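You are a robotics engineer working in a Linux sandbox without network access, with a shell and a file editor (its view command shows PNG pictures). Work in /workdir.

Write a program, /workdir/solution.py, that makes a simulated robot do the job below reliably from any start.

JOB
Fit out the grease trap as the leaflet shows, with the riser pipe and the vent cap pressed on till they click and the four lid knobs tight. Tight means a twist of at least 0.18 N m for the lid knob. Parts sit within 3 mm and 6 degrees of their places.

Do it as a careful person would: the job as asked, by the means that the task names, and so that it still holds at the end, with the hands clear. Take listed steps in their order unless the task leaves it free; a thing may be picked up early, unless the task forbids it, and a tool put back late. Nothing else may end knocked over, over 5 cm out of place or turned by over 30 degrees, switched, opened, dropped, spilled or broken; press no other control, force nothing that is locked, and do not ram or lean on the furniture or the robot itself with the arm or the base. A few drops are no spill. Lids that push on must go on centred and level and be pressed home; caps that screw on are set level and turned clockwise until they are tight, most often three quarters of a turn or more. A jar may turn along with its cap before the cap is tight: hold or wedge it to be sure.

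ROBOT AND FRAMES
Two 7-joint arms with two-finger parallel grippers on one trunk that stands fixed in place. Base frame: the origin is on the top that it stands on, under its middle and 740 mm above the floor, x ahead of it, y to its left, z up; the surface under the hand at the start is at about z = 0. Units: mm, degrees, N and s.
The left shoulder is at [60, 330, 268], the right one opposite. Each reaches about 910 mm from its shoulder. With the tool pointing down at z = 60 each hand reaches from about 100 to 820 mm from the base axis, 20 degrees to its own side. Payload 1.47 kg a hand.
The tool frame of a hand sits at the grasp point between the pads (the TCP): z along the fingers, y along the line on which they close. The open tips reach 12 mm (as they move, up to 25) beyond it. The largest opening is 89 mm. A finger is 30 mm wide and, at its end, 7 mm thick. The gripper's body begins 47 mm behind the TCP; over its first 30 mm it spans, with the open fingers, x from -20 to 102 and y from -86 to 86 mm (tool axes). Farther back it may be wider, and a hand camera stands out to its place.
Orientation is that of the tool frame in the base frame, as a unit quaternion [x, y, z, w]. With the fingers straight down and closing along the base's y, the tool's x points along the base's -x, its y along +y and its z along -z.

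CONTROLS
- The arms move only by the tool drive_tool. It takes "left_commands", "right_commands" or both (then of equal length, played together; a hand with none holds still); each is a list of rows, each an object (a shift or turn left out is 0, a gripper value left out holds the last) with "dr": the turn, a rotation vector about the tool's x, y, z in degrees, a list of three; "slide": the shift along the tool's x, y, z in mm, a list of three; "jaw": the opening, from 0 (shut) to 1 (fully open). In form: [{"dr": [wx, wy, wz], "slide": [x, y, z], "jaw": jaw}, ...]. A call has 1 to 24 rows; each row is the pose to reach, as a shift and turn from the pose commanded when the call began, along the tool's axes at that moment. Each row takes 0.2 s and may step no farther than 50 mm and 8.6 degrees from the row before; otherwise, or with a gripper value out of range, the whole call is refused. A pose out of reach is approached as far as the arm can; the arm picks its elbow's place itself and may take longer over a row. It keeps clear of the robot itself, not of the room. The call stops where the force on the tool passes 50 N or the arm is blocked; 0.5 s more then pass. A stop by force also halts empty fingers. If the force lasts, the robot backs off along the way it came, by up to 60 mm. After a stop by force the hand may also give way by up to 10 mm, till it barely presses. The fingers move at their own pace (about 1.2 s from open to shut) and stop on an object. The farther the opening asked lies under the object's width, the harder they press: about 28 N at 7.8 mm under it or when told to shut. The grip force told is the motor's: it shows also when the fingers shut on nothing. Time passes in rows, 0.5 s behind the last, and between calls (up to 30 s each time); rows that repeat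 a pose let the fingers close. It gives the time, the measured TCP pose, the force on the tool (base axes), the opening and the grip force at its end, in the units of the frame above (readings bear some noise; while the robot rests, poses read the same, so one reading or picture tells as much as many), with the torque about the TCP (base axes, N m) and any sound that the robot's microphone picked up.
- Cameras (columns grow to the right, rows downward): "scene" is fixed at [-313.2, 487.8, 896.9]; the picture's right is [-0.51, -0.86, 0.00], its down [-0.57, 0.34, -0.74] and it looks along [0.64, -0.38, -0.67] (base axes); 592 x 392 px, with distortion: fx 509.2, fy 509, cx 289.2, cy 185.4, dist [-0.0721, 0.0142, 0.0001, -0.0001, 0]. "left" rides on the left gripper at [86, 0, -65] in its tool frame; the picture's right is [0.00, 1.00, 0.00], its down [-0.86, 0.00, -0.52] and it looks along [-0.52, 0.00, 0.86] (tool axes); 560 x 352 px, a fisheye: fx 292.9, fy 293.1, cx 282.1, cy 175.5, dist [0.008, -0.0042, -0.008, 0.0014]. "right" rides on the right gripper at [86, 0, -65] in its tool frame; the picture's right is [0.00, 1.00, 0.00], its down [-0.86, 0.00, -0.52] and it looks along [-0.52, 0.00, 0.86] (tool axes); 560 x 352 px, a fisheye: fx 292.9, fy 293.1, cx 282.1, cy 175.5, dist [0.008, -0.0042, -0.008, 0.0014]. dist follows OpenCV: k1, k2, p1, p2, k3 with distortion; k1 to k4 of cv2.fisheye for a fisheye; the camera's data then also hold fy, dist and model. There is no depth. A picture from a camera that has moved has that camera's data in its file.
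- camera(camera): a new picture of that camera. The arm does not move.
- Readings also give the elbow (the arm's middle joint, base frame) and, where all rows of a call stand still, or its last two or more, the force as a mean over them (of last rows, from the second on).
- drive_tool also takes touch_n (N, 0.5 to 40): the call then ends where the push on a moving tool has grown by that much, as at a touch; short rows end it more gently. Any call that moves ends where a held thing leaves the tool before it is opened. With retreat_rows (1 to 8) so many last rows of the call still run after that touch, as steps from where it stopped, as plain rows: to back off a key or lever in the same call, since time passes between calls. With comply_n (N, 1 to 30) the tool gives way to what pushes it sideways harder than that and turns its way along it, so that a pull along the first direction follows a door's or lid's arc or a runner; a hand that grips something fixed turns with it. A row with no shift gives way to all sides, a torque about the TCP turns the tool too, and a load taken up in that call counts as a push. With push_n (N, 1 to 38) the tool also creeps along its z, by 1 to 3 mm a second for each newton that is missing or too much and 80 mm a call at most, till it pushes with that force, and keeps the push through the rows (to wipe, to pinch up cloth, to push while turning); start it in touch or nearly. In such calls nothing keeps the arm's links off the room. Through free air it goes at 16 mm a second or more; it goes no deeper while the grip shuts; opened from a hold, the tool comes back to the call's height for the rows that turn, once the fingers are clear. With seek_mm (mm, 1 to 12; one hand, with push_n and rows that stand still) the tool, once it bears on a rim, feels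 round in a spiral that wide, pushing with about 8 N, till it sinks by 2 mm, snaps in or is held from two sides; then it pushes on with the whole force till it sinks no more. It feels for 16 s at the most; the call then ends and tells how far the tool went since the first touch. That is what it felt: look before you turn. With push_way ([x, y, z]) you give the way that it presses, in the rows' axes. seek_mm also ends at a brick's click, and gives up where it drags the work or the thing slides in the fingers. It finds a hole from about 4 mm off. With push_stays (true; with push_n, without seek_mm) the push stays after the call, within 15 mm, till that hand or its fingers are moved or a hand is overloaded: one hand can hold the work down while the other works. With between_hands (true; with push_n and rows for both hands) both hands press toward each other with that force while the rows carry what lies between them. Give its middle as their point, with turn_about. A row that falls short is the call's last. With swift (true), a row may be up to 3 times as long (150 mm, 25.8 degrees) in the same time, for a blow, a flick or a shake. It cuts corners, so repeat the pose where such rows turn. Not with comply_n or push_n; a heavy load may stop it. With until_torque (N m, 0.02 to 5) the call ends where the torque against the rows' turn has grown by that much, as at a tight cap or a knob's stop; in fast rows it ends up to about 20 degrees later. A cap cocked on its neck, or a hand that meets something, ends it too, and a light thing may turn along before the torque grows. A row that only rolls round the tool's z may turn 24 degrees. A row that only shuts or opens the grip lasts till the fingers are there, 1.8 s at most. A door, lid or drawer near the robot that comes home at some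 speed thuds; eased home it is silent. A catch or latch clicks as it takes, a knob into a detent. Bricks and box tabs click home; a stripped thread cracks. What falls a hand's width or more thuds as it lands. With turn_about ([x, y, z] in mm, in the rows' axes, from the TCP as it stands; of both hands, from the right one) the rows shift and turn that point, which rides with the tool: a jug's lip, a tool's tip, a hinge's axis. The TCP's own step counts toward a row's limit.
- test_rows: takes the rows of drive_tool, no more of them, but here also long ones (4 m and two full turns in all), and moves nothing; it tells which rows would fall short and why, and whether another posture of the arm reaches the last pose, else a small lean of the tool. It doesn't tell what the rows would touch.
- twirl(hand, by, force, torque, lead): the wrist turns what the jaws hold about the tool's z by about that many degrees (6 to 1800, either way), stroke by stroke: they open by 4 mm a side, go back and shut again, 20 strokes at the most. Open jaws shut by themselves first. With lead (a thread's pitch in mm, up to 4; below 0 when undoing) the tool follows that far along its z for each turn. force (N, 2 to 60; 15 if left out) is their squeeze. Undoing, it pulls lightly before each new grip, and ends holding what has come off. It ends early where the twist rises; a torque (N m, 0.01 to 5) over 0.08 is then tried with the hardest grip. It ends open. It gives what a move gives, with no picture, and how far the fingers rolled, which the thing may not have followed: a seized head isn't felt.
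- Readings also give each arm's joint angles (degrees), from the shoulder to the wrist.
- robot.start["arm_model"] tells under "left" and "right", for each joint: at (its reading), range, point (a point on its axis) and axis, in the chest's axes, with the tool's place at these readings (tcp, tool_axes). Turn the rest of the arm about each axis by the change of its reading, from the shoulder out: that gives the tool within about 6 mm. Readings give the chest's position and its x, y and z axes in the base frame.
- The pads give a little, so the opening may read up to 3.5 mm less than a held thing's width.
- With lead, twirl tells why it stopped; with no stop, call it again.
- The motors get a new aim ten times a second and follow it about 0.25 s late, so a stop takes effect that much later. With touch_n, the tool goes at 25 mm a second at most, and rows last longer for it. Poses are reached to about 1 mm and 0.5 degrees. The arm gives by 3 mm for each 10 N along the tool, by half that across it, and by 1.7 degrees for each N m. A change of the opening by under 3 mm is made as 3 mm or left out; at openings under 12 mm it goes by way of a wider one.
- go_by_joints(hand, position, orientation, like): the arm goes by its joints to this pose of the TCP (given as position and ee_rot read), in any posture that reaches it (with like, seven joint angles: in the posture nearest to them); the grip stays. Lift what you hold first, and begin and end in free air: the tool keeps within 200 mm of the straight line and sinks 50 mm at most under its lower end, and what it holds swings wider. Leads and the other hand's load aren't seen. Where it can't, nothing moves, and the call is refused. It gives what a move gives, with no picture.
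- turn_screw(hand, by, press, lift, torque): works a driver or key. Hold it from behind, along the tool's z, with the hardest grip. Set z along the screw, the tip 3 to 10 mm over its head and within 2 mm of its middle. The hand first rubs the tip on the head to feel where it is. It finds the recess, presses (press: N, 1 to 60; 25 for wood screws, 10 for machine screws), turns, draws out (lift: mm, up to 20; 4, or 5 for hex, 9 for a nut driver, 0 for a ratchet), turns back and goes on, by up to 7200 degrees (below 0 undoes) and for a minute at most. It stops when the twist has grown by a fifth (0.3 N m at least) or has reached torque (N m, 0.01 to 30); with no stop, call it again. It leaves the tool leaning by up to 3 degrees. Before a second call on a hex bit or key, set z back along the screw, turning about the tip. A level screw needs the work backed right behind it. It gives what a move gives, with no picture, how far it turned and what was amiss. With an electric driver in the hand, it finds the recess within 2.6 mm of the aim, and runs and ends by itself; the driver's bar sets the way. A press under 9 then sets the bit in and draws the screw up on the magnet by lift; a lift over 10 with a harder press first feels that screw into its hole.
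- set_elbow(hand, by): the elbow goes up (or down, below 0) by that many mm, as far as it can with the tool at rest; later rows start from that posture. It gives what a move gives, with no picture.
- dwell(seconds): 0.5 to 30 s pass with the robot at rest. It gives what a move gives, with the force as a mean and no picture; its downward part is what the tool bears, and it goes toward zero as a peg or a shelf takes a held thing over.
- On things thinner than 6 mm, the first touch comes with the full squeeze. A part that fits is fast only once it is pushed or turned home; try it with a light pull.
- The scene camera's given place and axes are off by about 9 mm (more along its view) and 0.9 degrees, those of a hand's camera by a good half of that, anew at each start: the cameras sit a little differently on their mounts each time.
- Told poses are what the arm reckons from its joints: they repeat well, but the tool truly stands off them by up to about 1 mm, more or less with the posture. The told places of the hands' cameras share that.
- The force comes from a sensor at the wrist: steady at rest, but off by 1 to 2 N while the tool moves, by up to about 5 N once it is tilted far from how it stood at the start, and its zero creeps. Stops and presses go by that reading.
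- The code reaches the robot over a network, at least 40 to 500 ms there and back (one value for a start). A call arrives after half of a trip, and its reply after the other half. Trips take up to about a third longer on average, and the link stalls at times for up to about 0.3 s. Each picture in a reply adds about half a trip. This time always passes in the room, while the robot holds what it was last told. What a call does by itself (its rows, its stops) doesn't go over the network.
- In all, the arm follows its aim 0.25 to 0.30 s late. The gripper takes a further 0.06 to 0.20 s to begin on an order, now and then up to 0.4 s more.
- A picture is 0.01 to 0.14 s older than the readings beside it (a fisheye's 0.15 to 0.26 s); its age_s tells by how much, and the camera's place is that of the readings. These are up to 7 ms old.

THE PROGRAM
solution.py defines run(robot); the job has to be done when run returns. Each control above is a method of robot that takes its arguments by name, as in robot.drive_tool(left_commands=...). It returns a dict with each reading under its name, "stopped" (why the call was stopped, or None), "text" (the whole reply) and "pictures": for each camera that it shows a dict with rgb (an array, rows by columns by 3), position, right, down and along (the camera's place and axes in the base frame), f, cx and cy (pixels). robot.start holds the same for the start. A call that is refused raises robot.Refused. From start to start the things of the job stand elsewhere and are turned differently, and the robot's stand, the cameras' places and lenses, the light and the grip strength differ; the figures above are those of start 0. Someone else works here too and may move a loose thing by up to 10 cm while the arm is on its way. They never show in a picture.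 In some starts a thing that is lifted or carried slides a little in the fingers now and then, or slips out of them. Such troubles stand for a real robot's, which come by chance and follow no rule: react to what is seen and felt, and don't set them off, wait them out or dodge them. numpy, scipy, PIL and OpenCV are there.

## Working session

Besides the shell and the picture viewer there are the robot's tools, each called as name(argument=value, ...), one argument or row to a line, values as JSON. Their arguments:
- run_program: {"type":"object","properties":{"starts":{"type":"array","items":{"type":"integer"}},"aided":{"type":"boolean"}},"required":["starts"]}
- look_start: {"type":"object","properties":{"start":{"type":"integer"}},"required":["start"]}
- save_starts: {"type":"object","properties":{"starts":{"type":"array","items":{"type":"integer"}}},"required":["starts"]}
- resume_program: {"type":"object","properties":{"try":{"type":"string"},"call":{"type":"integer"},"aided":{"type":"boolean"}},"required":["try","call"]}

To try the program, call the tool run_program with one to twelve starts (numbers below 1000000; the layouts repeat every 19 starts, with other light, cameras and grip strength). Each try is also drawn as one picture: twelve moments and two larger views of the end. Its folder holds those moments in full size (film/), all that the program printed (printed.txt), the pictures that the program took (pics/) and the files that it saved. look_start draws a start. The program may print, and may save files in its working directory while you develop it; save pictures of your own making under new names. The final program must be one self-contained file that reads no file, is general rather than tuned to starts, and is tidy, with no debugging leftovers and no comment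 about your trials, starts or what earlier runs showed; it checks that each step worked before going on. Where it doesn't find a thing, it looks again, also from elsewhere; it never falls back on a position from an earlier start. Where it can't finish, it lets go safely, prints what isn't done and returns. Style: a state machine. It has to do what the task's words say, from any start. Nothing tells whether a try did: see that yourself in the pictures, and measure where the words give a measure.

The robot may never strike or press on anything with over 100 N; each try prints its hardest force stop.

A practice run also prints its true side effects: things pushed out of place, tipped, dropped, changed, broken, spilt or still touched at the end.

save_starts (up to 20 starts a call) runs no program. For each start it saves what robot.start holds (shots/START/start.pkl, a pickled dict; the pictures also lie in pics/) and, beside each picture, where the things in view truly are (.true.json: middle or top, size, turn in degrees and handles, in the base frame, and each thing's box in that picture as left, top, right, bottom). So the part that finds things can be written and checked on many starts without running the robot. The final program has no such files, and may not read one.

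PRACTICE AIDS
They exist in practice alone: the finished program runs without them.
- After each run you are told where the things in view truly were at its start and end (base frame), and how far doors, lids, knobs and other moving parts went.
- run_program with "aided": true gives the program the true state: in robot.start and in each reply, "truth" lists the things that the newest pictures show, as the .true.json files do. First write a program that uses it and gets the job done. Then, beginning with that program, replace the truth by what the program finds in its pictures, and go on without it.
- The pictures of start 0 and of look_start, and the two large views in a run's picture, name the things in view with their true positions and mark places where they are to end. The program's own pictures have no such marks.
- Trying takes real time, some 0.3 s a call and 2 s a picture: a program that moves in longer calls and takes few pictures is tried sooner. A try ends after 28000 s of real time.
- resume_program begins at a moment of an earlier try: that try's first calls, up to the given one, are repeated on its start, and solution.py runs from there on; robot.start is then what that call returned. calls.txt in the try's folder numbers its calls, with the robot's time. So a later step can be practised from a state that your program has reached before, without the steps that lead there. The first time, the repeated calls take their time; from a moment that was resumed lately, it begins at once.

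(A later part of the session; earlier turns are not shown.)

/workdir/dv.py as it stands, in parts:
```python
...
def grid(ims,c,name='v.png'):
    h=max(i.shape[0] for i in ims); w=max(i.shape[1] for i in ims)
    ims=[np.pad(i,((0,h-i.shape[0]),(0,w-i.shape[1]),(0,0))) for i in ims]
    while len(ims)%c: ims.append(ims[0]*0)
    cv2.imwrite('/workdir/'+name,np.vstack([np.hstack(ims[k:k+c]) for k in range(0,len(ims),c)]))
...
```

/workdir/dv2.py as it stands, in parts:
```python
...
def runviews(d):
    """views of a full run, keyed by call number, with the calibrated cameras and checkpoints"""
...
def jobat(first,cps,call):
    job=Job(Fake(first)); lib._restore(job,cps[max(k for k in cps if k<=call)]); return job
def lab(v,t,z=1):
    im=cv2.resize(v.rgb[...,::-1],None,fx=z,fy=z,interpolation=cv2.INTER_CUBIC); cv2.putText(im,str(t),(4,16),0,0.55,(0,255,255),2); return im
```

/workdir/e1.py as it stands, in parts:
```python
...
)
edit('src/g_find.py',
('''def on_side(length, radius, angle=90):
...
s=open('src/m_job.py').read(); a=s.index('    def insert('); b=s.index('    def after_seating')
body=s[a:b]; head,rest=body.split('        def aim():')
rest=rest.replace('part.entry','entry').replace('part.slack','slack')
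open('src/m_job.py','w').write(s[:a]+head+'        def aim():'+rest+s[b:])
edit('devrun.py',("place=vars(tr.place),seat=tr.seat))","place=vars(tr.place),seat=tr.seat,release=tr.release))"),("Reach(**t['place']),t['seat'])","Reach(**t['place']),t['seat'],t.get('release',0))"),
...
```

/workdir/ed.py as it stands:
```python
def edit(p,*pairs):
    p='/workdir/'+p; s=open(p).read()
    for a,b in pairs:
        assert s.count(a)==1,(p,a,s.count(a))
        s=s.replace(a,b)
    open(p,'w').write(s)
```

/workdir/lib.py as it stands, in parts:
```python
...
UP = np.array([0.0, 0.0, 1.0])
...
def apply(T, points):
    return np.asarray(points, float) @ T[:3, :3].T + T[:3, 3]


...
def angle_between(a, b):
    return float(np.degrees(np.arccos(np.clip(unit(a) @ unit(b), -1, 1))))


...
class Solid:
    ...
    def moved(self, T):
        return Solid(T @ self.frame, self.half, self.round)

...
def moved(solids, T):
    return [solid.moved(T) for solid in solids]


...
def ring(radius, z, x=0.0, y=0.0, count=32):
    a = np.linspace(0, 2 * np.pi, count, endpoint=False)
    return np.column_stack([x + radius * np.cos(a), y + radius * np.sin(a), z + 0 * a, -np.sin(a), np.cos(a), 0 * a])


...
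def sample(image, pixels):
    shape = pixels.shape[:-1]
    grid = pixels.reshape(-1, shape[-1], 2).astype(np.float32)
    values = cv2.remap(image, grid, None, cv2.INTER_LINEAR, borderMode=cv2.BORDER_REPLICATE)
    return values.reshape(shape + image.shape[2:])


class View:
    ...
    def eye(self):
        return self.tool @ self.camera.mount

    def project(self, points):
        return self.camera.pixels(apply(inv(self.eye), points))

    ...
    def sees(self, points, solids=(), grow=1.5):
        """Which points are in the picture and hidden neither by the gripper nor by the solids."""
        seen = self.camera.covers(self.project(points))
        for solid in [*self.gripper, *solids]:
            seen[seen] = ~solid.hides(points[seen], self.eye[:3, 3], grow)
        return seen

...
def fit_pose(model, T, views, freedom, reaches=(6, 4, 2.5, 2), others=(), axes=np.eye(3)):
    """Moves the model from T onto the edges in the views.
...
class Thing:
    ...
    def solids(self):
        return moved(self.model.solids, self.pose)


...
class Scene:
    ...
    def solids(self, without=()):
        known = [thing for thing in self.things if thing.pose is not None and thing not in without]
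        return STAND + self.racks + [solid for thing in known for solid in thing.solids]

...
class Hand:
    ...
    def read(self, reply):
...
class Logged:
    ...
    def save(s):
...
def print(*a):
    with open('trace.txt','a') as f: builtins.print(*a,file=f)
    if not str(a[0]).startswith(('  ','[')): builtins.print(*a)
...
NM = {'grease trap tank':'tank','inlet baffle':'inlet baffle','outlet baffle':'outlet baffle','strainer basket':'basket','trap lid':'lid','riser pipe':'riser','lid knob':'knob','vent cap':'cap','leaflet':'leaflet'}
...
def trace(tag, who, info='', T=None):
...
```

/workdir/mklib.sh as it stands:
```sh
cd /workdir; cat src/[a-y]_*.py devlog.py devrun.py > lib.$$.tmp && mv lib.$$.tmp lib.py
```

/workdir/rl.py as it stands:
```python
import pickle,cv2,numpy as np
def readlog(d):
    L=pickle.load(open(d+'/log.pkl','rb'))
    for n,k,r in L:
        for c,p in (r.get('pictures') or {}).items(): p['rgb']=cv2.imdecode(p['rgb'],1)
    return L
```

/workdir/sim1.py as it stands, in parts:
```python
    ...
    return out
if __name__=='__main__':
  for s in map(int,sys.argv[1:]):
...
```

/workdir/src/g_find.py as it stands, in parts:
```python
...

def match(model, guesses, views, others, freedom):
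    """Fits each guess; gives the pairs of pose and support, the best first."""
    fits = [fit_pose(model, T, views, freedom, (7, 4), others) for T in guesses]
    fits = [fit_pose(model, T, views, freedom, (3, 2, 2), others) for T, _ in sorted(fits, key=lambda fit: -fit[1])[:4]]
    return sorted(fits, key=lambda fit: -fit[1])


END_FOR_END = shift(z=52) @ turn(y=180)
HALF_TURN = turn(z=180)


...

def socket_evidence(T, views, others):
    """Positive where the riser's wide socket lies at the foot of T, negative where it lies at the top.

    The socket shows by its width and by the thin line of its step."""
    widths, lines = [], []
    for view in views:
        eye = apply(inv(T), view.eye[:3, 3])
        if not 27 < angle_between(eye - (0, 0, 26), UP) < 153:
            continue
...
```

```bash
cd /workdir; cat > ln.sh <<'E'
sed -n "$2,$3p" /workdir/runs/$1/trace.txt | sed 's/array//g; s/ true t/ T/; s/  */ /g' | grep -v "${4:-zzzz}" | cut -c1-${W:-170}
E
bash ln.sh 031_start68 207 302 'refit tank\|^\[.*\(PLAN\|CHOOSE\)' | head -50; tail -15 dv.py
```

```text
DROPPED knob share 0.32 [290. 80. 218.]
Setback in INSERT: dropped on purpose
[402 t823 cpu181] RECOVER knob
Setback in RECOVER: the knob slipped out of the fingers
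[402 t823 cpu181] RECOVER knob
[402 t823 cpu181] LOCATE knob
 412 inspect knob [(0.52, 0.64), (0.11, 0.37), (0.0, 0.07), (0.03, 0.12), (0.0, 0.1), (0.02, 0.07), (0.03, 0.1), (0.0, 0.0), (0.0, 0.0), (0.08, 0.16), (0.08, 0.16)] at [2
 412 refit cap (0.83, 1.0, 0.6) at [304.5 58.8 17.3] t0.0 err [-0.5 -1.2 -0.7] T0
 418 inspect knob [(0.49, 0.58), (0.34, 0.58)] at [218.2 70.5 18. ] t180.0 err [-0.8 -1.5 0. ] T180
[418 t844 cpu200] DRAG knob
 418 drag left (([219.1 , 69.98, 56.75]), 30, ([ 0., 45., 0.])) 
 428 dragged left (([220.4, 112.5, 56.2]), ([ 0.8, -2.4, 7.2]), '') 
[431 t895 cpu200] LOCATE knob
 441 inspect knob [(0.57, 0.67), (0.09, 0.31), (0.37, 0.67), (0.0, 0.0), (0.0, 0.0), (0.03, 0.08), (0.02, 0.06), (0.09, 0.26), (0.02, 0.11), (0.06, 0.13), (0.06, 0.13)] a
 441 refit cap (0.83, 0.99, 0.2) at [304.4 59.5 17.3] t0.0 err [-0.6 -0.5 -0.7] T0
 441 refit knob (0.84, 0.78, 0.3) at [187.3 252.7 10. ] t0.0 err [ 0.3 -0.3 0. ] T0
 447 inspect knob [(0.47, 0.55), (0.31, 0.55)] at [218.3 116.4 18. ] t180.0 err [-0.7 -0.6 0. ] T180
[447 t917 cpu227] DRAG knob
 447 drag left (([218.32, 115.41, 56.75]), 30, ([-17.22, 41.57, 0. ])) 
 453 dragged left (([202.6, 153.8, 56.3]), ([ 2.6, -1.7, 7. ]), '') 
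[456 t964 cpu227] LOCATE knob
 466 inspect knob [(0.64, 0.74), (0.07, 0.21), (0.35, 0.61), (0.0, 0.0), (0.0, 0.0), (0.02, 0.06), (0.02, 0.07), (0.08, 0.41), (0.13, 0.4), (0.09, 0.18), (0.06, 0.12)] at
 466 refit knob (0.82, 0.74, 0.1) at [187.4 252.9 10. ] t0.0 err [ 0.4 -0.1 0. ] T0
 466 refit cap (0.81, 0.99, 0.5) at [304.4 59.8 17.3] t0.0 err [-0.6 -0.2 -0.7] T0
 472 inspect knob [(0.53, 0.59), (0.39, 0.68)] at [202.4 155.9 18. ] t180.0 err [-0.6 -0.1 0. ] T180
 plan knob right lean 0 w 27 cost 7.7 (2.7 2.7) op 46 38 seat+0 [ 420. -112. 125.] tilt 0
[472 t987 cpu233] PICK knob
 481 refit knob (0.49, 0.9, 0.5) at [202.6 155.3 11.1] t2.4 err [-0.4 -0.7 -6.9] T180
 484 gripped right 26.0 
[486 t1020 cpu233] INSERT knob
 489 load knob [(0.45, [-0.7, 0.8, 1.1, -0.0, -0.0, 0.0]), (0.48, [-0.9, 1.0, 1.6, -0.0, 1.4, 0.0])] at [ 419.5 -111. 193.8] t0.2 err [-0.5 -0. -8.2] T178
 489 refit closed tank (0.69, 1.0, 0.5) at [ 334.5 -211.3 67. ] t0.0 err [-0.5 -1.3 0. ] T0 dyaw -0.2
 493 load knob [(0.43, [-0.8, -0.1, 1.0, -0.0, -0.0, 0.0]), (0.44, [-0.8, 0.0, 1.1, 0.0, 0.5, 0.0])] at [ 420.8 -111.7 155. ] t0.2 err [-0.2 0.3 -9. ] T178
 493 refit closed tank (0.74, 1.0, 0.2) at [ 334.7 -211.3 67. ] t0.0 err [-0.3 -1.3 0. ] T0 dyaw -0.2
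 495 inserted right ((4.2), ([ 0.6, -0.4, 0. ])) 
[498 t1033 cpu234] SCREW knob
 503 refit closed tank (0.67, 1.0, 0.9) at [ 334.3 -211.1 67. ] t0.0 err [-0.7 -1.1 0. ] T0 dyaw -0.4
 503 refit knob (0.39, 1.0, 2.0) at [ 419.7 -113.6 131.7] t0.0 err [ 0.7 2.4 -7.3] T142
 503 refit knob (0.38, 1.0, 3.8) at [ 419.9 -113.5 131.6] t0.0 err [ 0.9 2.5 -7.4] T142
 516 twirl right (False, (1.4), (153.0)) [(124.0, 131.0)]
Setback in SCREW: the knob is not tight
[519 t1421 cpu234] RECOVER knob
[519 t1421 cpu234] SCREW knob
 523 refit closed tank (0.63, 1.0, 2.4) at [ 335.6 -210.2 67. ] t0.0 err [ 0.6 -0.2 0. ] T0 dyaw -0.1
 523 refit knob (0.27, 0.97, 1.5) at [ 421.2 -111.7 131.5] t0.0 err [ 1.2 -1.7 0.5] T180
 523 refit knob (0.37, 0.96, 1.8) at [ 419.1 -110.3 135.6] t0.0 err [-0.9 -0.3 4.6] T180
 526 twirl right (False, (6.8), (-133.5)) [(127.0, 131.0)]
Setback in SCREW: the knob is not tight
[529 t1438 cpu235] RECOVER knob
[529 t1438 cpu235] SCREW knob
            E,m=alledges(x,v); seen=v.sees(E[:,:3])
            for s in moved(m.solids,P(x)): seen&=~s.hides(E[:,:3],v.eye[:3,3],-0.45)
            if seen.sum()>5: data.append((v,seen,*search_edges(v,v.tones,E[seen],reach)))
        def res(x): return np.concatenate([np.sum((v.project(alledges(x,v)[0][seen,:3])-f)*nn,1)*np.sqrt(s) for v,seen,f,nn,s in data]+[(x-x0)[:n]/sig,x[n:]/(np.array(freedom)+1e-4)/3])
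        r=least_squares(res,x,loss='soft_l1',f_scale=0.3,max_nfev=6); x=r.x
    print({a:round(float(b),2) for a,b in zip(names,x)},'pose',P(x)[:3,3],rotvec(P(x)),'res',np.median(abs(r.fun)).round(2))
    return make(**dict(zip(names,x))),P(x)
def L(a,b,n): 
    return line(a,b,np.linalg.norm(np.subtract(a,b))/(n+.01))
def RC(x,y,z,n,m,x0=0):
    c=[(x0-x,-y,z),(x0+x,-y,z),(x0+x,y,z),(x0-x,y,z)]
    return np.vstack([L(c[i-1],c[i],n if i%2 else m) for i in range(4)])
def WF(x,y,z0,z1,n,m,k):
    return np.vstack([RC(x,y,z0,n,m),RC(x,y,z1,n,m)]+[L((a*x,b*y,z0),(a*x,b*y,z1),k) for a in(-1,1) for b in (-1,1)])
NM={'grease trap tank':'tank','inlet baffle':'inlet baffle','outlet baffle':'outlet baffle','strainer basket':'basket','trap lid':'lid','riser pipe':'riser','lid knob':'knob','vent cap':'cap','leaflet':'leaflet'}
```

```bash
cd /workdir; cat > t40.py <<'E'
from dv2 import *
import sys
def crops(d,name,sel,n=12):
    V,cps,R,first=runviews('runs/'+d); out=[]
    for k,v in V.items():
        for t in v.truth or []:
            if NM.get(t['name'])==name and sel(k,t) and np.linalg.norm(v.eye[:3,3]-t['centre'])<290:
                c=np.array(t['centre'],float)
                if not v.sees(c[None])[0]: continue
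                p=v.project(c); s=292*26/np.linalg.norm(v.eye[:3,3]-c)
                im=cv2.getRectSubPix(v.rgb,(int(2*s),int(2*s)),tuple(map(float,p)))[...,::-1]
                im=cv2.resize((255*(im/255.)**0.7).astype(np.uint8),(130,130),interpolation=cv2.INTER_CUBIC); cv2.putText(im,f"{k} t{t['tilt']}",(2,12),0,0.4,(0,255,255),1); out.append(im)
    return out[:n]
if __name__=='__main__':
    a=crops('031_start68','knob',lambda k,t:t['tilt']>170,8)+crops('031_start68','knob',lambda k,t:t['tilt']<5 and k>370,8)
    a+=crops('031_start68','cap',lambda k,t:t['tilt']>170,8)+crops('031_start62','cap',lambda k,t:t['tilt']>170,8)+crops('031_start62','cap',lambda k,t:t['tilt']<5 and k>400,8)
    grid(a,8)
E
python3 t40.py
```

```text
(no output)
```

View /workdir/v.png

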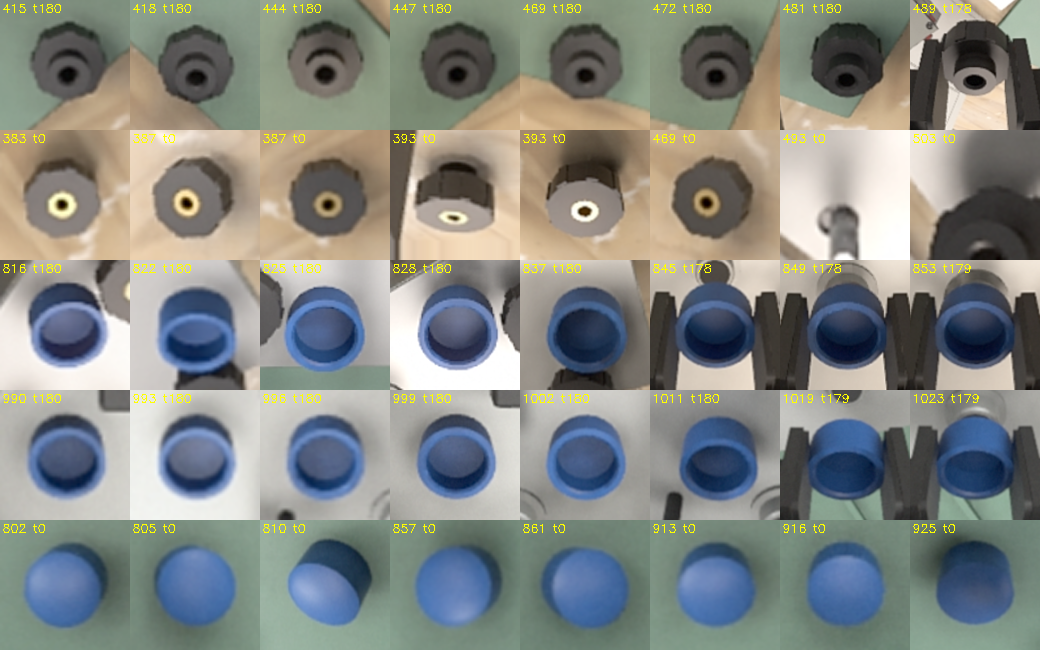

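```bash
cd /workdir; ls runs | tr '\n' ' '; cat > t41.py <<'E'
from dv2 import *
import glob
def disc(r,z): return np.vstack([ring(k,z,count=int(4+3*k))[:,:3] for k in np.arange(1,r+.1,1.0)])
rows=[]
for d in sorted(glob.glob('runs/031_*')+glob.glob('runs/023_*')):
    try: V,cps,R,first=runviews(d)
    except Exception as e: print(d,e); continue
    for k,v in V.items():
        if k<40: continue
        job=None
        for t in v.truth or []:
            n=NM.get(t['name'])
            if n not in('knob','cap') or 10<t['tilt']<170: continue
            c=np.array(t['centre'],float); dist=np.linalg.norm(v.eye[:3,3]-c); ang=angle_between(v.eye[:3,3]-c,UP)
            if dist>330 or ang>65: continue
            job=job or jobat(first,cps,k); oth=job.scene.solids([x for x in job.scene.things if x.name==n])
            z=(10 if t['tilt']<90 else 1.5) if n=='knob' else (7 if t['tilt']<90 else 9.25)
            p=c+disc(9 if n=='knob' else 13,z); s=v.sees(p,oth)
            if s.mean()<0.95: continue
            L=sample(v.tones,v.project(p)[None])[0].mean(-1)
            q=np.percentile(L,(5,50,92))
            Lm=lambda r:sample(v.tones,v.project(c+ring(r,z)[:,:3])[None])[0].mean(-1)
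            rows.append((n=='cap',t['tilt']>90,dist,ang,q[2]-q[1],q[2]-q[0],np.mean(Lm(13.2)-Lm(9.5)),np.percentile(Lm(13.2)-Lm(9.5),75),int(d[-2:]),k))
rows=np.array(rows,float); np.save('t41.npy',rows)
for cap in(0,1):
  for dn in (0,1):
    for lo,hi in((0,220),(220,330)):
        r=rows[(rows[:,0]==cap)&(rows[:,1]==dn)&(rows[:,2]>lo)&(rows[:,2]<=hi)]
        if len(r): print(cap,dn,lo,len(r),[np.percentile(r[:,j],(0,3,50,97,100)).round(2).tolist() for j in((4,) if not cap else (5,6,7))])
E
time python3 t41.py
```

```text
002_start12 003_start0 004_start0 005_start0 006_start2 007_start0 007_start1 007_start10 007_start13 007_start17 007_start3 007_start4 007_start5 007_start6 007_start7 008_start0 009_start38 010_start38 011_start38 012_start38 013_start38 014_start19 014_start28 015_start19 016_start4 017_start4 018_start4 019_start19 019_start23 019_start28 019_start32 020_start19 021_start19 022_start61 022_start66 023_start58 023_start59 023_start62 023_start65 023_start68 023_start69 023_start71 023_start72 023_start73 023_start75 023_start79 023_start80 024_start69 025_start69 026_start69 027_start69 028_start58 028_start69 028_start80 029_start69 030_start69 031_start59 031_start62 031_start65 031_start68 031_start71 031_start73 0 0 0 584 [[0.28, 0.4, 0.66, 0.85, 0.9]]
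0 0 220 713 [[0.16, 0.23, 0.49, 0.73, 0.8]]
0 1 0 20 [[0.29, 0.31, 0.72, 1.4, 1.4]]
0 1 220 30 [[0.11, 0.13, 0.24, 0.35, 0.39]]
1 0 0 118 [[0.21, 0.25, 0.43, 1.13, 1.14], [-0.23, -0.19, -0.09, 0.05, 0.1], [-0.13, -0.12, -0.02, 0.2, 0.31]]
1 0 220 251 [[0.2, 0.23, 0.3, 0.48, 0.58], [-0.18, -0.16, -0.06, -0.0, 0.06], [-0.14, -0.12, -0.02, 0.09, 0.23]]
1 1 0 24 [[0.82, 0.82, 0.9, 1.32, 1.35], [0.39, 0.41, 0.52, 0.81, 0.82], [0.45, 0.52, 0.7, 1.18, 1.2]]
1 1 220 40 [[0.66, 0.74, 1.2, 1.49, 1.5], [0.47, 0.49, 0.72, 0.94, 0.98], [0.65, 0.74, 1.06, 1.41, 1.46]]
real	0m28.284s
user	0m26.523s
sys	0m1.574s
```

```bash
cd /workdir; python3 - <<'E'
s=open('t41.py').read()
s=s.replace("q=np.percentile(L,(5,50,92))","tt=sample(v.tones,v.project(p)[None])[0]; q=np.percentile(L if n=='cap' else tt[:,0]+tt[:,1]-2*tt[:,2],(5,30,92))")
open('t41.py','w').write(s)
E
python3 t41.py | head -4
```

```text
0 0 0 584 [[0.11, 0.49, 1.09, 1.19, 1.22]]
0 0 220 713 [[0.1, 0.3, 1.04, 1.24, 1.34]]
0 1 0 20 [[0.07, 0.07, 0.09, 0.18, 0.24]]
0 1 220 30 [[0.02, 0.03, 0.06, 0.2, 0.23]]
```

```bash
cd /workdir; W=150 bash ln.sh 031_start62 347 505 'refit\|^\[\|load' | sed 's/\[(0.*)\] at/at/' | head -70
```

```text
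DROPPED cap share 0.88 [ 278. -324. 235.]
Setback in INSERT: dropped on purpose
Setback in RECOVER: the cap slipped out of the fingers
 996 inspect cap at [ 317.6 -266.7 130.1] t179.1 err [-0.4 0.3 -0.9] T180
 1002 inspect cap at [ 318.3 -266.7 132.9] t1.5 err [0.3 0.3 1.9] T180
 plan cap left lean 0 w 30 cost 7.5 (3.0 3.9) op 49 41 seat+0 [ 284. -300. 127.] tilt 0
 1014 gripped left 29.5 
 1025 inserted left ((13.7), ([-0.6, -1.2, 0.7])) 
 1030 inserted left ((13.6), ([-1. , -1. , 0.8])) 
 1031 sought left ((13.5), ([-2.4, -1.1, 8.4])) 
Setback in INSERT: the cap did not go in
 plan cap left lean 0 w 30 cost 6.6 (3.0 3.6) op 49 41 spot [568. 132. 0.] tilt 0
 1039 set down left 3.1 
 1048 inspect cap at [568. 131.9 9.8] t180.0
 plan cap left lean 0 w 30 cost 5.9 (1.8 4.0) op 49 41 seat+0 [ 285. -303. 127.] tilt 0
 1056 gripped left 28.8 
 1068 inserted left ((13.8), ([-0.8, -0.9, 0.4])) 
 1073 inserted left ((13.7), ([-1.2, -1.1, 0.6])) 
 1074 sought left ((13.6), ([-3. , -2. , 7.9])) 
Setback in INSERT: the cap did not go in
 plan cap left lean 0 w 30 cost 6.4 (1.8 4.5) op 49 41 seat+0 [ 285. -302. 126.] tilt 0
 1085 inserted left ((13.7), ([-1.2, -1. , 0.9])) 
 1090 inserted left ((13.6), ([-1.3, -0.8, 0.6])) 
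 1091 sought left ((13.6), ([-1.4, -3.8, 7.3])) 
Setback in INSERT: the cap did not go in
 plan cap left lean 0 w 30 cost 6.3 (1.8 4.5) op 49 41 seat+0 [ 285. -302. 127.] tilt 0
 1102 inserted left ((13.8), ([-1. , -0.9, 0.1])) 
 1107 inserted left ((13.7), ([-1. , -0.5, 0.3])) 
 1108 sought left ((13.7), ([-1.9, -2.2, 7.4])) 
Setback in INSERT: the cap did not go in
 plan cap left lean 0 w 30 cost 5.8 (1.8 4.0) op 49 41 spot [568. 132. -0.] tilt 0
 1116 set down left 3.5 
 1126 inspect cap at [568.3 131. 9.8] t180.0 err [ 1.3 -1. -0.2] T180
 1126 drag left (([569.18, 130.46, 47.75]), 30, ([17.22, 41.57, 0. ])) 
 1132 dragged left (([586.6, 167.7, 39.3]), ([-2.4, -5.1, 7. ]), '') 
 1145 inspect cap at [587.9 163.9 9.8] t180.0 err [ 0.9 -1.1 -0.2] T180
 1151 inspect cap at [587.4 164.2 9.7] t180.0 err [ 0.4 -0.8 -0.3] T180
 1151 drag left (([588.31, 163.68, 47.75]), 30, ([17.22, 41.57, 0. ])) 
 1157 dragged left (([606.3, 201.3, 39.1]), ([-2.5, -5.1, 8.2]), '') 
 1170 inspect cap at [605.3 195.1 9.8] t180.0 err [ 1.3 -0.9 -0.2] T180
 1176 inspect cap at [604.6 195.3 9.8] t180.0 err [ 0.6 -0.7 -0.2] T180
 1176 drag left (([605.65, 195.3 , 47.75]), 30, ([ 41.57, -17.22, 0. ])) 
 1182 dragged left (([636.1, 183.3, 37.2]), ([-2.9, 0.1, 7.8]), '') 
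 1196 inspect cap at [632. 182.9 9.7] t180.0
 1202 inspect cap at [631.2 183.1 9.8] t180.0
 1202 drag left (([631.16, 183.11, 44.54]), 0, ([ 41.57, -17.22, 0. ])) 
 1208 dragged left (([673.6, 166.3, 43.8]), ([-3.9, 0.1, 8.6]), '') 
 1218 inspect cap at [674.9 166.9 1.9] t8.1
 1224 inspect cap at [673.4 166.2 9.8] t180.0
 1224 drag left (([673.4 , 166.23, 44.54]), 0, ([-45., 0., 0.])) 
 1230 dragged left (([633.2, 166.1, 43.9]), ([ 2. , -0.5, 8.2]), '') 
 1243 inspect cap at [630.3 166. 9.8] t180.0 err [ 1.3 -1. -0.2] T180
 1249 inspect cap at [630.2 166.1 9.8] t180.0 err [ 1.2 -0.9 -0.2] T180
 1249 drag left (([630.16, 166.14, 44.54]), 0, ([-45., 0., 0.])) 
 1255 dragged left (([589.5, 165.8, 43.8]), ([ 1.9, -0.4, 8.5]), '') 
 1268 inspect cap at [587.6 166.2 9.7] t180.0 err [ 1.6 -0.8 -0.3] T180
 1274 inspect cap at [587.6 166.4 9.8] t180.0 err [ 1.6 -0.6 -0.2] T180
 1274 drag left (([588.45, 165.85, 47.75]), 30, ([17.22, 41.57, 0. ])) 
 1280 dragged left (([606.2, 202.7, 39.5]), ([-2.9, -5.4, 6.7]), '') 
 1293 inspect cap at [607.3 201.2 9.8] t180.0 err [ 1.3 -0.8 -0.2] T180
 1299 inspect cap at [607.3 201.4 9.7] t180.0 err [ 1.3 -0.6 -0.3] T180
 1299 drag left (([608.3 , 201.43, 47.75]), 30, ([ 41.57, -17.22, 0. ])) 
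 1305 dragged left (([637.3, 190. , 37.4]), ([-2.7, 0.6, 6.6]), '') 
 1319 inspect cap at [633.3 188.9 9.8] t180.0
 1325 inspect cap at [633. 189.5 9.8] t180.0
 1325 drag left (([633.05, 189.52, 44.54]), 0, ([ 41.57, -17.22, 0. ])) 
 1331 dragged left (([675.9, 172.3, 43.8]), ([-3.9, 0.5, 8. ]), '') 
 1344 inspect cap at [676.3 171.3 9.8] t180.0 err [ 1.3 -1.7 -0.2] T180
 1350 inspect cap at [675.5 172.1 9.8] t180.0 err [ 0.5 -0.9 -0.2] T180
 1350 drag left (([675.55, 172.12, 44.54]), 0, ([ 41.57, -17.22, 0. ])) 
```

```bash
cd /workdir; W=150 bash ln.sh 031_start62 197 249 'refit\|^\[\|load' | sed 's/\[(0.*)\] at/at/' | head -20;  grep GAVE runs/031*/trace.txt; W=150 bash ln.sh 031_start65 347 398 'refit\|^\[\|load' | sed 's/\[(0.*)\] at/at/' | head -12; grep -n "refit closed tank" runs/031_start65/trace.txt | tail -1;  W=150 bash ln.sh 031_start65 28 90 'refit\|^\[\|load' | sed 's/\[(0.*)\] at/at/' | head -12
```

```text
DROPPED knob share 0.89 [408. -94. 215.]
Setback in INSERT: dropped on purpose
Setback in RECOVER: the knob slipped out of the fingers
 419 inspect knob at [ 37
 475 inspect knob [(0.13, 0.26), (0.06, 0.21), (0.16, 0.28), (0.0, 0.0), (0.0, 0.0), (0.0, 0.0), (0.0, 0.0), (0.0, 0.0), (0.0, 0.0), (0.0, 0.0), (0.0,
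 484 inspect knob at [ 62
 493 inspect knob at [ 69
 502 inspect knob at [ 683
 561 inspect knob [(0.3, 0.54), (0.18, 0.55), (0.01, 0.1), (0.2, 0.58), (0.07, 0.3), (0.0, 0.0), (0.0, 0.0), (0.0, 0.0), (0.0, 0.0), (0.06, 0.13), (0.
 568 inspect knob at [ 384. -288.9 130.2] t19.7 err [ 75. -127.9 -3.8] T90
 577 inspect knob at [ 386. -287.8 130.2] t19.7 err [ 77. -126.8 -3.8] T90
 589 inspect knob [(0.1, 0.31), (0.09, 0.35), (0.01, 0.09), (0.0, 0.0), (0.0, 0.0), (0.0, 0.0), (0.0, 0.0), (0.0, 0.0), (0.0, 0.0), (0.0, 0.0), (0.0, 
 601 inspect knob [(0.09, 0.23), (0.05, 0.18), (0.39, 0.73), (0.35, 0.64), (0.05, 0.1), (0.06, 0.13), (0.0, 0.0), (0.0, 0.0), (0.0, 0.0), (0.0, 0.0)] 
 608 inspect knob at [ 248.6 -347.9 13.5] t90.0 err [ -60.4 -186.9 -120.5] T90
 621 inspect knob at [ 319.9 -348.1 13.5] t90.0 err [ 10.9 -187.1 -120.5] T90
 631 inspect knob [(0.09, 0.25), (0.01, 0.13), (0.08, 0.26), (0.07, 0.22), (0.1, 0.26), (0.07, 0.17), (0.06, 0.13), (0.02, 0.05), (0.09, 0.21), (0.15,
 638 inspect knob at [400.1 -96. 141.7] t22.5 err [91.1 65. 7.7] T90
 647 inspect knob at [401.3 -96.8 141.7] t22.5 err [92.3 64.2 7.7] T90
Setback in LOCATE: the knob is nowhere to be seen
 707 inspect knob [(0.22, 0.55), (0.18, 0.49), (0.01, 0.29), (0.0, 0.0), (0.0, 0.0), (0.0, 0.0), (0.0, 0.0), (0.0, 0.0), (0.0, 0.0), (0.0, 0.0), (0.0,
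runs/031_start59/trace.txt:GAVE UP outlet baffle [([285.0, -211.0, 37.0], 90.0, 59)]
runs/031_start59/trace.txt:GAVE UP lid [([352.0, -445.0, 94.0], 134.0, 25)]
runs/031_start59/trace.txt:GAVE UP knob [([298.0, 23.0, 18.0], -172.0, 0), ([174.0, 112.0, 18.0], 48.0, 0), ([166.0, 270.0, 10.0], 96.0, 0), ([356.0, -85.0, 130.0], 71.0, 55)]
runs/031_start59/trace.txt:GAVE UP cap [([278.0, -317.0, 115.0], -139.0, 2)]
runs/031_start62/trace.txt:GAVE UP knob [([179.0, 59.0, 18.0], 82.0, 0), ([214.0, 205.0, 18.0], 18.0, 0), ([309.0, -161.0, 134.0], 49.0, 90), ([182.0, 300.0, 10.0], 166.0, 0)]
runs/031_start62/trace.txt:GAVE UP cap [([1170.0, 406.0, -730.0], -99.0, 180)]
runs/031_start65/trace.txt:GAVE UP riser [([60.0, 36.0, 19.0], 25.0, 92)]
runs/031_start65/trace.txt:GAVE UP cap [([361.0, -181.0, 131.0], -13.0, 0)]
runs/031_start68/trace.txt:GAVE UP knob [([463.0, -67.0, 10.0], -26.0, 0), ([497.0, 279.0, 10.0], -15.0, 0), ([187.0, 253.0, 10.0], -10.0, 0), ([420.0, -110.0, 131.0], -129.0, 180)]
runs/031_start68/trace.txt:GAVE UP cap [([87.0, -164.0, 10.0], 61.0, 180)]
runs/031_start73/trace.txt:GAVE UP lid [([358.0, -474.0, 87.0], -97.0, 22)]
runs/031_start73/trace.txt:GAVE UP knob [([359.0, 297.0, 10.0], -157.0, 0), ([381.0, -307.0, 162.0], 168.0, 180), ([262.0, -28.0, 18.0], -132.0, 0), ([135.0, -68.0, 10.0], 12.0, 0)]
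runs/031_start73/trace.txt:GAVE UP knob [([67.0, -840.0, 417.0], -117.0, 29), ([444.0, -372.0, 12.0], -169.0, 55), ([262.0, -28.0, 18.0], -132.0, 0), ([135.0, -68.0, 10.0], 12.0, 0)]
runs/031_start73/trace.txt:GAVE UP knob [([72.0, -843.0, 10.0], -111.0, 0), ([444.0, -372.0, 12.0], -169.0, 55), ([262.0, -28.0, 18.0], -132.0, 0), ([135.0, -68.0, 10.0], 12.0, 0)]
runs/031_start73/trace.txt:GAVE UP knob [([72.0, -843.0, 10.0], -111.0, 0), ([444.0, -372.0, 12.0], -169.0, 55), ([262.0, -28.0, 18.0], -132.0, 0), ([135.0, -68.0, 10.0], 12.0, 0)]
runs/031_start73/trace.txt:GAVE UP cap [([273.0, 73.0, 18.0], -160.0, 0)]
DROPPED cap share 0.72 [ 350. -228. 233.]
Setback in INSERT: dropped on purpose
Setback in RECOVER: the cap slipped out of the fingers
 769 inspect cap at [ 361.6 -181.2 128.7] t0.6 err [ 0.6 -0.2 -2.3] T0
 775 inspect cap at [ 361.5 -181.8 128.7] t0.6 err [ 0.5 -0.8 -2.3] T0
Setback in PLAN: no hand can take the cap as it lies
 781 inspect cap at [ 361.7 -181.9 128.7] t0.6 err [ 0.7 -0.9 -2.3] T0
Setback in PLAN: no hand can take the cap as it lies
 787 inspect cap at [ 361.6 -182.1 128.7] t0.6 err [ 0.6 -1.1 -2.3] T0
Setback in PLAN: no hand can take the cap as it lies
 793 inspect cap at [ 361.8 -181.8 128.7] t0.6 err [ 0.8 -0.8 -2.3] T0
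Setback in PLAN: no hand can take the cap as it lies
334:   687 refit closed tank (0.55, 1.0, 0.5) at [ 335.4 -160.1   67. ] t0.0 err [ 0.4 -0.1  0. ] true t0 dyaw 0.0
DROPPED riser share 0.64 [ 156. -116. 222.]
Setback in SET_DOWN: dropped on purpose
Setback in RECOVER: the riser slipped out of the fingers
 86 inspect riser at [54.5 42.1 11. ] t94.6 err [-5.
 86 way riser (0.3, (0.3)) at [54.5 42.1 11. ] t94.6 err [-5.5 6.1 -8. ] T92
 93 inspect riser at [61.2 35.8 19.3] t90.0 err [ 1.2 -0.2 0.3] T92
 93 way riser (3.2, (3.5)) at [60.6 37.1 19.1] t95.3 err [0.6 1.1 0.1] T92
Setback in PLAN: no hand can take the riser as it lies
 99 inspect riser at [61.1 35.5 19.3] t90.0 err [ 1.1 -0.5 0.3] T92
 99 way riser (3.3, (6.7)) at [61.1 35.5 19.3] t90.0 err [ 1.1 -0.5 0.3] T92
Setback in PLAN: no hand can take the riser as it lies
 105 inspect riser at [61.1 35.6 19.3] t90.0 err [ 1.1 -0.4 0.3] T92
```

```bash
cd /workdir; python3 - <<'E'
from ed import edit
edit('src/g_find.py',
('''def match(model, guesses, views, others, freedom):
    """Fits each guess; gives the pairs of pose and support, the best first."""
    fits = [fit_pose(model, T, views, freedom, (7, 4), others) for T in guesses]
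    fits = [fit_pose(model, T, views, freedom, (3, 2, 2), others) for T, _ in sorted(fits, key=lambda fit: -fit[1])[:4]]
    return sorted(fits, key=lambda fit: -fit[1])
''','''def match(model, guesses, views, others, freedom):
    """Fits each guess; gives the pairs of pose and support, the best first."""
    def ranked(poses, reaches):
        fits = [fit_pose(model, T, views, freedom, reaches, others) for T in poses]
        if model.name in ("knob", "cap"):
            fits = [(T, support * (0.6 if end_evidence(model, T, views, others) < 0 else 1)) for T, support in fits]
        return sorted(fits, key=lambda fit: -fit[1])

    return ranked([T for T, _ in ranked(guesses, (7, 4))[:4]], (3, 2, 2))
'''),
('''def socket_evidence(''','''def end_evidence(model, T, views, others):
    """Positive where a knob shows its brass insert at the top of T, or a cap its hollow at the foot; negative if reversed."""
    barrel, evidence = model.barrels[0].moved(T), 0.0
    for view in views:
        facing = 90 - angle_between(view.eye[:3, 3] - barrel.frame[:3, 3], T[:3, 2])
        rings = [ring(radius, np.sign(facing) * barrel.half[2])[:, :3] for radius in (3, 4.5, 6, 9.5, 13.2)]
        points = apply(barrel.frame, rings)
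        if abs(facing) > 25 and view.sees(points.reshape(-1, 3), others).mean() > 0.9:
            tones = sample(view.tones, view.project(points))
            brass = np.ptp(np.percentile(tones[:4] @ (1, 1, -2), (30, 92))) - 0.27
            smooth = 0.25 - np.mean(tones[4] - tones[3])
            evidence += np.sign(facing) * np.clip(10 * (brass if model.name == "knob" else smooth), -1, 2)
    return evidence


def socket_evidence('''))
E
cat > t42.py <<'E'
from dv2 import *
V,cps,R,first=runviews('runs/031_start68'); ims=[lab(V[k],k) for k in V if 195<k<=201]
V,cps,R,first=runviews('runs/031_start62'); ks=[k for k in V if 413<=k<=419]; ims+=[lab(V[k],k) for k in ks[:2]]
V,cps,R,first=runviews('runs/031_start73'); ks=[k for k in V if any(t['name']=='trap lid' and t['tilt']>15 for t in V[k].truth or [])]; ims+=[lab(V[k],k) for k in ks[:2]]
grid(ims,2); print(ks)
E
python3 t42.py; cat sim2.py sim1.py | head -80
```

```text
[326, 329, 333, 336, 339, 342, 345, 348, 351, 354, 357, 360, 363, 370, 373, 376, 379, 382, 385, 388, 391, 396, 399, 402, 405, 408, 411, 414, 417, 420, 423, 426, 432, 435, 438, 441, 444, 447, 450, 453, 459, 462, 465, 468, 471, 474, 477, 480, 483, 486, 489, 492, 495, 501, 504, 507, 510, 513, 516, 519, 522, 527, 530, 533, 536, 539, 542, 545, 548, 551, 554, 557, 563, 566, 569, 572, 575, 578, 581, 584, 590, 593, 596, 599, 602, 605, 608, 611, 614, 617, 620, 623, 626, 632, 635, 638, 641, 644, 647, 650, 653, 658, 661, 664, 667, 670, 673, 676, 679, 688, 692, 695, 698, 701, 708, 711, 714, 717, 720, 728, 737, 740, 743, 746, 750, 753, 756, 759, 762, 765, 768, 771, 774, 777, 780, 786, 789, 792, 795, 798, 801, 804, 807, 810, 813, 816, 819, 822, 825, 828, 831, 834, 837, 840, 843, 846, 849, 852, 855, 861, 864, 867, 870, 873, 876, 879, 882, 887, 890, 893, 896, 899, 902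, 905, 908, 912, 915, 918, 922, 925, 928, 931, 934, 939, 948, 952, 961, 965, 970, 983, 986, 989, 992, 995, 1000, 1008, 1015, 1018, 1024, 1030, 1033, 1040, 1047, 1050, 1055, 1079, 1086, 1089, 1095, 1099, 1107, 1110, 1116, 1123, 1126, 1131, 1139, 1142, 1147, 1155, 1161, 1164, 1171, 1175, 1183, 1186, 1191, 1199, 1203, 1207, 1215, 1218, 1221, 1224, 1227, 1230, 1233, 1236, 1239, 1242, 1245, 1248, 1251, 1254, 1257, 1260, 1263, 1266, 1269, 1272, 1275, 1278, 1281, 1284, 1287, 1290, 1293, 1296, 1299, 1302, 1305, 1308, 1311, 1314, 1317, 1320, 1323, 1326, 1329, 1332, 1335, 1338, 1341, 1344, 1347, 1350, 1353, 1356, 1359, 1362, 1365, 1368, 1371, 1374, 1377, 1380, 1383, 1386, 1389, 1392, 1395, 1398, 1401, 1404, 1407, 1410, 1413, 1416, 1419, 1427, 1430, 1433, 1436, 1439, 1442, 1445, 1448, 1455, 1458, 1461, 1464, 1467, 1470, 1473, 1476, 1479, 1482, 1485, 1488, 1491, 1494, 1497, 1500, 1506, 1509, 1512, 1515, 1518, 1521, 1524, 1527, 1530, 1533, 1536, 1539, 1542, 1545, 1548, 1551, 1557, 1560, 1563, 1566, 1569, 1572, 1575, 1578, 1581, 1584, 1587, 1590, 1593, 1596, 1599, 1602, 1608, 1611, 1614, 1617, 1620, 1623, 1626, 1629, 1632, 1635, 1638, 1641, 1644, 1647, 1650, 1653, 1659, 1662, 1665, 1668, 1671, 1674, 1677, 1680, 1683, 1686, 1689, 1692, 1695, 1698, 1701, 1704, 1710, 1713, 1716, 1719, 1722, 1725, 1728, 1731, 1734, 1737, 1740, 1743, 1746, 1749, 1752, 1755, 1761, 1764, 1767, 1770, 1773, 1776, 1779, 1782, 1785, 1788, 1791, 1794, 1797, 1800, 1803, 1806, 1812, 1815, 1818, 1821, 1824, 1827, 1830, 1833, 1836, 1839, 1842, 1845, 1848, 1851, 1854, 1857, 1863, 1866, 1869, 1872, 1875, 1878, 1881, 1884, 1887, 1890, 1893, 1896, 1899, 1902, 1905, 1908, 1914, 1917, 1920, 1923, 1926, 1929, 1932, 1935, 1938, 1941, 1944, 1947, 1950, 1953, 1956, 1959, 1965, 1968, 1971, 1974, 1977, 1980, 1983, 1986, 1989, 1992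, 1995, 1998, 2001, 2004, 2007, 2010, 2016, 2019, 2022, 2025, 2028, 2031, 2034, 2037, 2040, 2043, 2046, 2049, 2052, 2055, 2058, 2061, 2067, 2070, 2073, 2076, 2079, 2082, 2085, 2088, 2091, 2094, 2097, 2100, 2103, 2106, 2109, 2112, 2118, 2121, 2124, 2127, 2130, 2133, 2136, 2139, 2142, 2145, 2148, 2151, 2154, 2157, 2160, 2163, 2169, 2172, 2175, 2178, 2181, 2184, 2187, 2190, 2193, 2196, 2199, 2202, 2205, 2208, 2211, 2214, 2220, 2223, 2226, 2229, 2232, 2235, 2238, 2241, 2244, 2247, 2250, 2253, 2256, 2259, 2262, 2265, 2271, 2274, 2277, 2280, 2283, 2286, 2289, 2292, 2295, 2298, 2301, 2304, 2307, 2310, 2313, 2316, 2322, 2325, 2328, 2331, 2334, 2337, 2340, 2343, 2346, 2349, 2352, 2355, 2358, 2361, 2364, 2367, 2373, 2376, 2379, 2382, 2385, 2388, 2391, 2394, 2397, 2400, 2403, 2406, 2409, 2412, 2415, 2418, 2424, 2427, 2430, 2433, 2436, 2439, 2442, 2445, 2448, 2451, 2454, 2457, 2460, 2463, 2466, 2469, 2475, 2478, 2481, 2484, 2487, 2490, 2493, 2496, 2499, 2502, 2505, 2508, 2511, 2514, 2517, 2520, 2526, 2529, 2532, 2535, 2538, 2541, 2544, 2547, 2550, 2553, 2556, 2559, 2562, 2565, 2568, 2571, 2577, 2580, 2583, 2586, 2589, 2592, 2595, 2598, 2601, 2604, 2607, 2610, 2613, 2616, 2619, 2622, 2628, 2631, 2634, 2637, 2640, 2643, 2646, 2649]
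from sim1 import *
from dv2 import jobat
def real(d,name,state='PLAN'):
    d='runs/'+d; first=pickle.load(open(d+'/first.pkl','rb')); cps={k:pickle.loads(v) for k,v in pickle.load(open(d+'/cps.pkl','rb')).items()}
    k=[k for k,c in sorted(cps.items()) if c['thing'] is not None and c['things'][c['thing']]['model']==name and c['state'] in('PLAN','PICK')][0]
    job=jobat(first,cps,k); job.planner.refused.clear()
    for h in job.hands: h.joints=REST; h.parked=True
    return job.scene,job.hands,job.planner
if __name__=='__main__':
  name=sys.argv[1].replace('_',' '); kind=sys.argv[2]
  for s in map(int,sys.argv[3:]):
    rng=np.random.default_rng(s)
    for k in range(2):
        sc,hands,P=real('023_start%d'%s,name); th=sc.named(name)[0]; home=th.centre
        for _ in range(999):
            p=home+rng.random()*(sc.tank.centre-home)+rng.normal(0,50,3); 
            rest=th.part.rests[-1][0] if kind=='flat' else turn(y=rng.choice([20,30,45,60]))
            T=flat(p[0],p[1],sc.ground(p),rng.uniform(0,360))@rest
            if kind!='flat': T=raised(T,sc.ground(p)-apply(T,th.model.skin)[:,2].min())
            if clearance(apply(T,th.model.skin),sc.solids([th]))>0 and clearance(apply(T,th.model.skin),sc.boards)>-1: break
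        g=plane_grid(0,CELL)[sc.table]
        th.pose=T; print(s,(g[:,1].min()-sc.tank.pose[1,3]).round(),(g[:,1].max()-sc.tank.pose[1,3]).round(),th.centre.round(),'yaw %d t%d'%(bearing(T),tilt(T)),' | '.join(play(sc,hands,P,th)))
from sim0 import *
def play(sc,hands,P,th0,maxn=7):
    out=[]
    for k in range(maxn):
        t0=time.time(); p=P.next_transfer(th0); th=th0
        if not p:
            th=P.in_the_way(th0,P.next_transfer); p=th and P.aside(th,th0); out.append('CLEAR %s'%(th and th.name))
        if not p and tilt(th0.pose)>10:
            n=P.nudge(th0)
            if n: out.append('DRAG %s'%n[2][:2].round()); th0.pose=pose(n[2])@th0.pose; continue
            th=P.in_the_way(th0,P.nudge); p=th and P.aside(th,th0); out.append('CLEAR2 %s'%(th and th.name))
        if not p: return out+['NO PLAN %.0fs'%(time.time()-t0)]
        t1=time.time()
        for a in hands: a.parked=a is not p.hand; a.joints=REST
        p.hand.load,p.hand.load_pose,p.hand.joints,p.hand.opening=th,inv(p.grip.tool),p.pick.posture,p.grip.width
        r=next(P.routes(p.hand,p.place.posture),None)
        if r:
            qs=np.vstack([np.linspace(a,b,12) for a,b in zip([p.pick.posture,*r],r)]); top=(p.hand.arm.forward(qs)[0]@p.hand.load_pose)[:,2,3].max()
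        p.hand.load=None; p.hand.opening=FULL_OPENING
        out.append('%s l%d w%d c%.0f %s top%s %.0f+%.0fs'%(p.hand.name[0],p.grip.lean,p.grip.width,p.cost,'seat+%d'%p.release if p.seat is not None else '%s t%d'%(p.goal[:2,3].round(),tilt(p.goal)),'%d/%d'%(top,len(r)) if r else 'NOROUTE',t1-t0,time.time()-t1))
        th.pose=p.goal
        if p.seat is not None: break
    return out
if __name__=='__main__':
  for s in map(int,sys.argv[1:]):
    for flip in (0,1):
        sc,hands,P=make(s,flip); th=sc.named('riser')[0]
        if th.pose is not None: print(s,flip,th.centre[:2].round(),' | '.join(play(sc,hands,P,th)))
```

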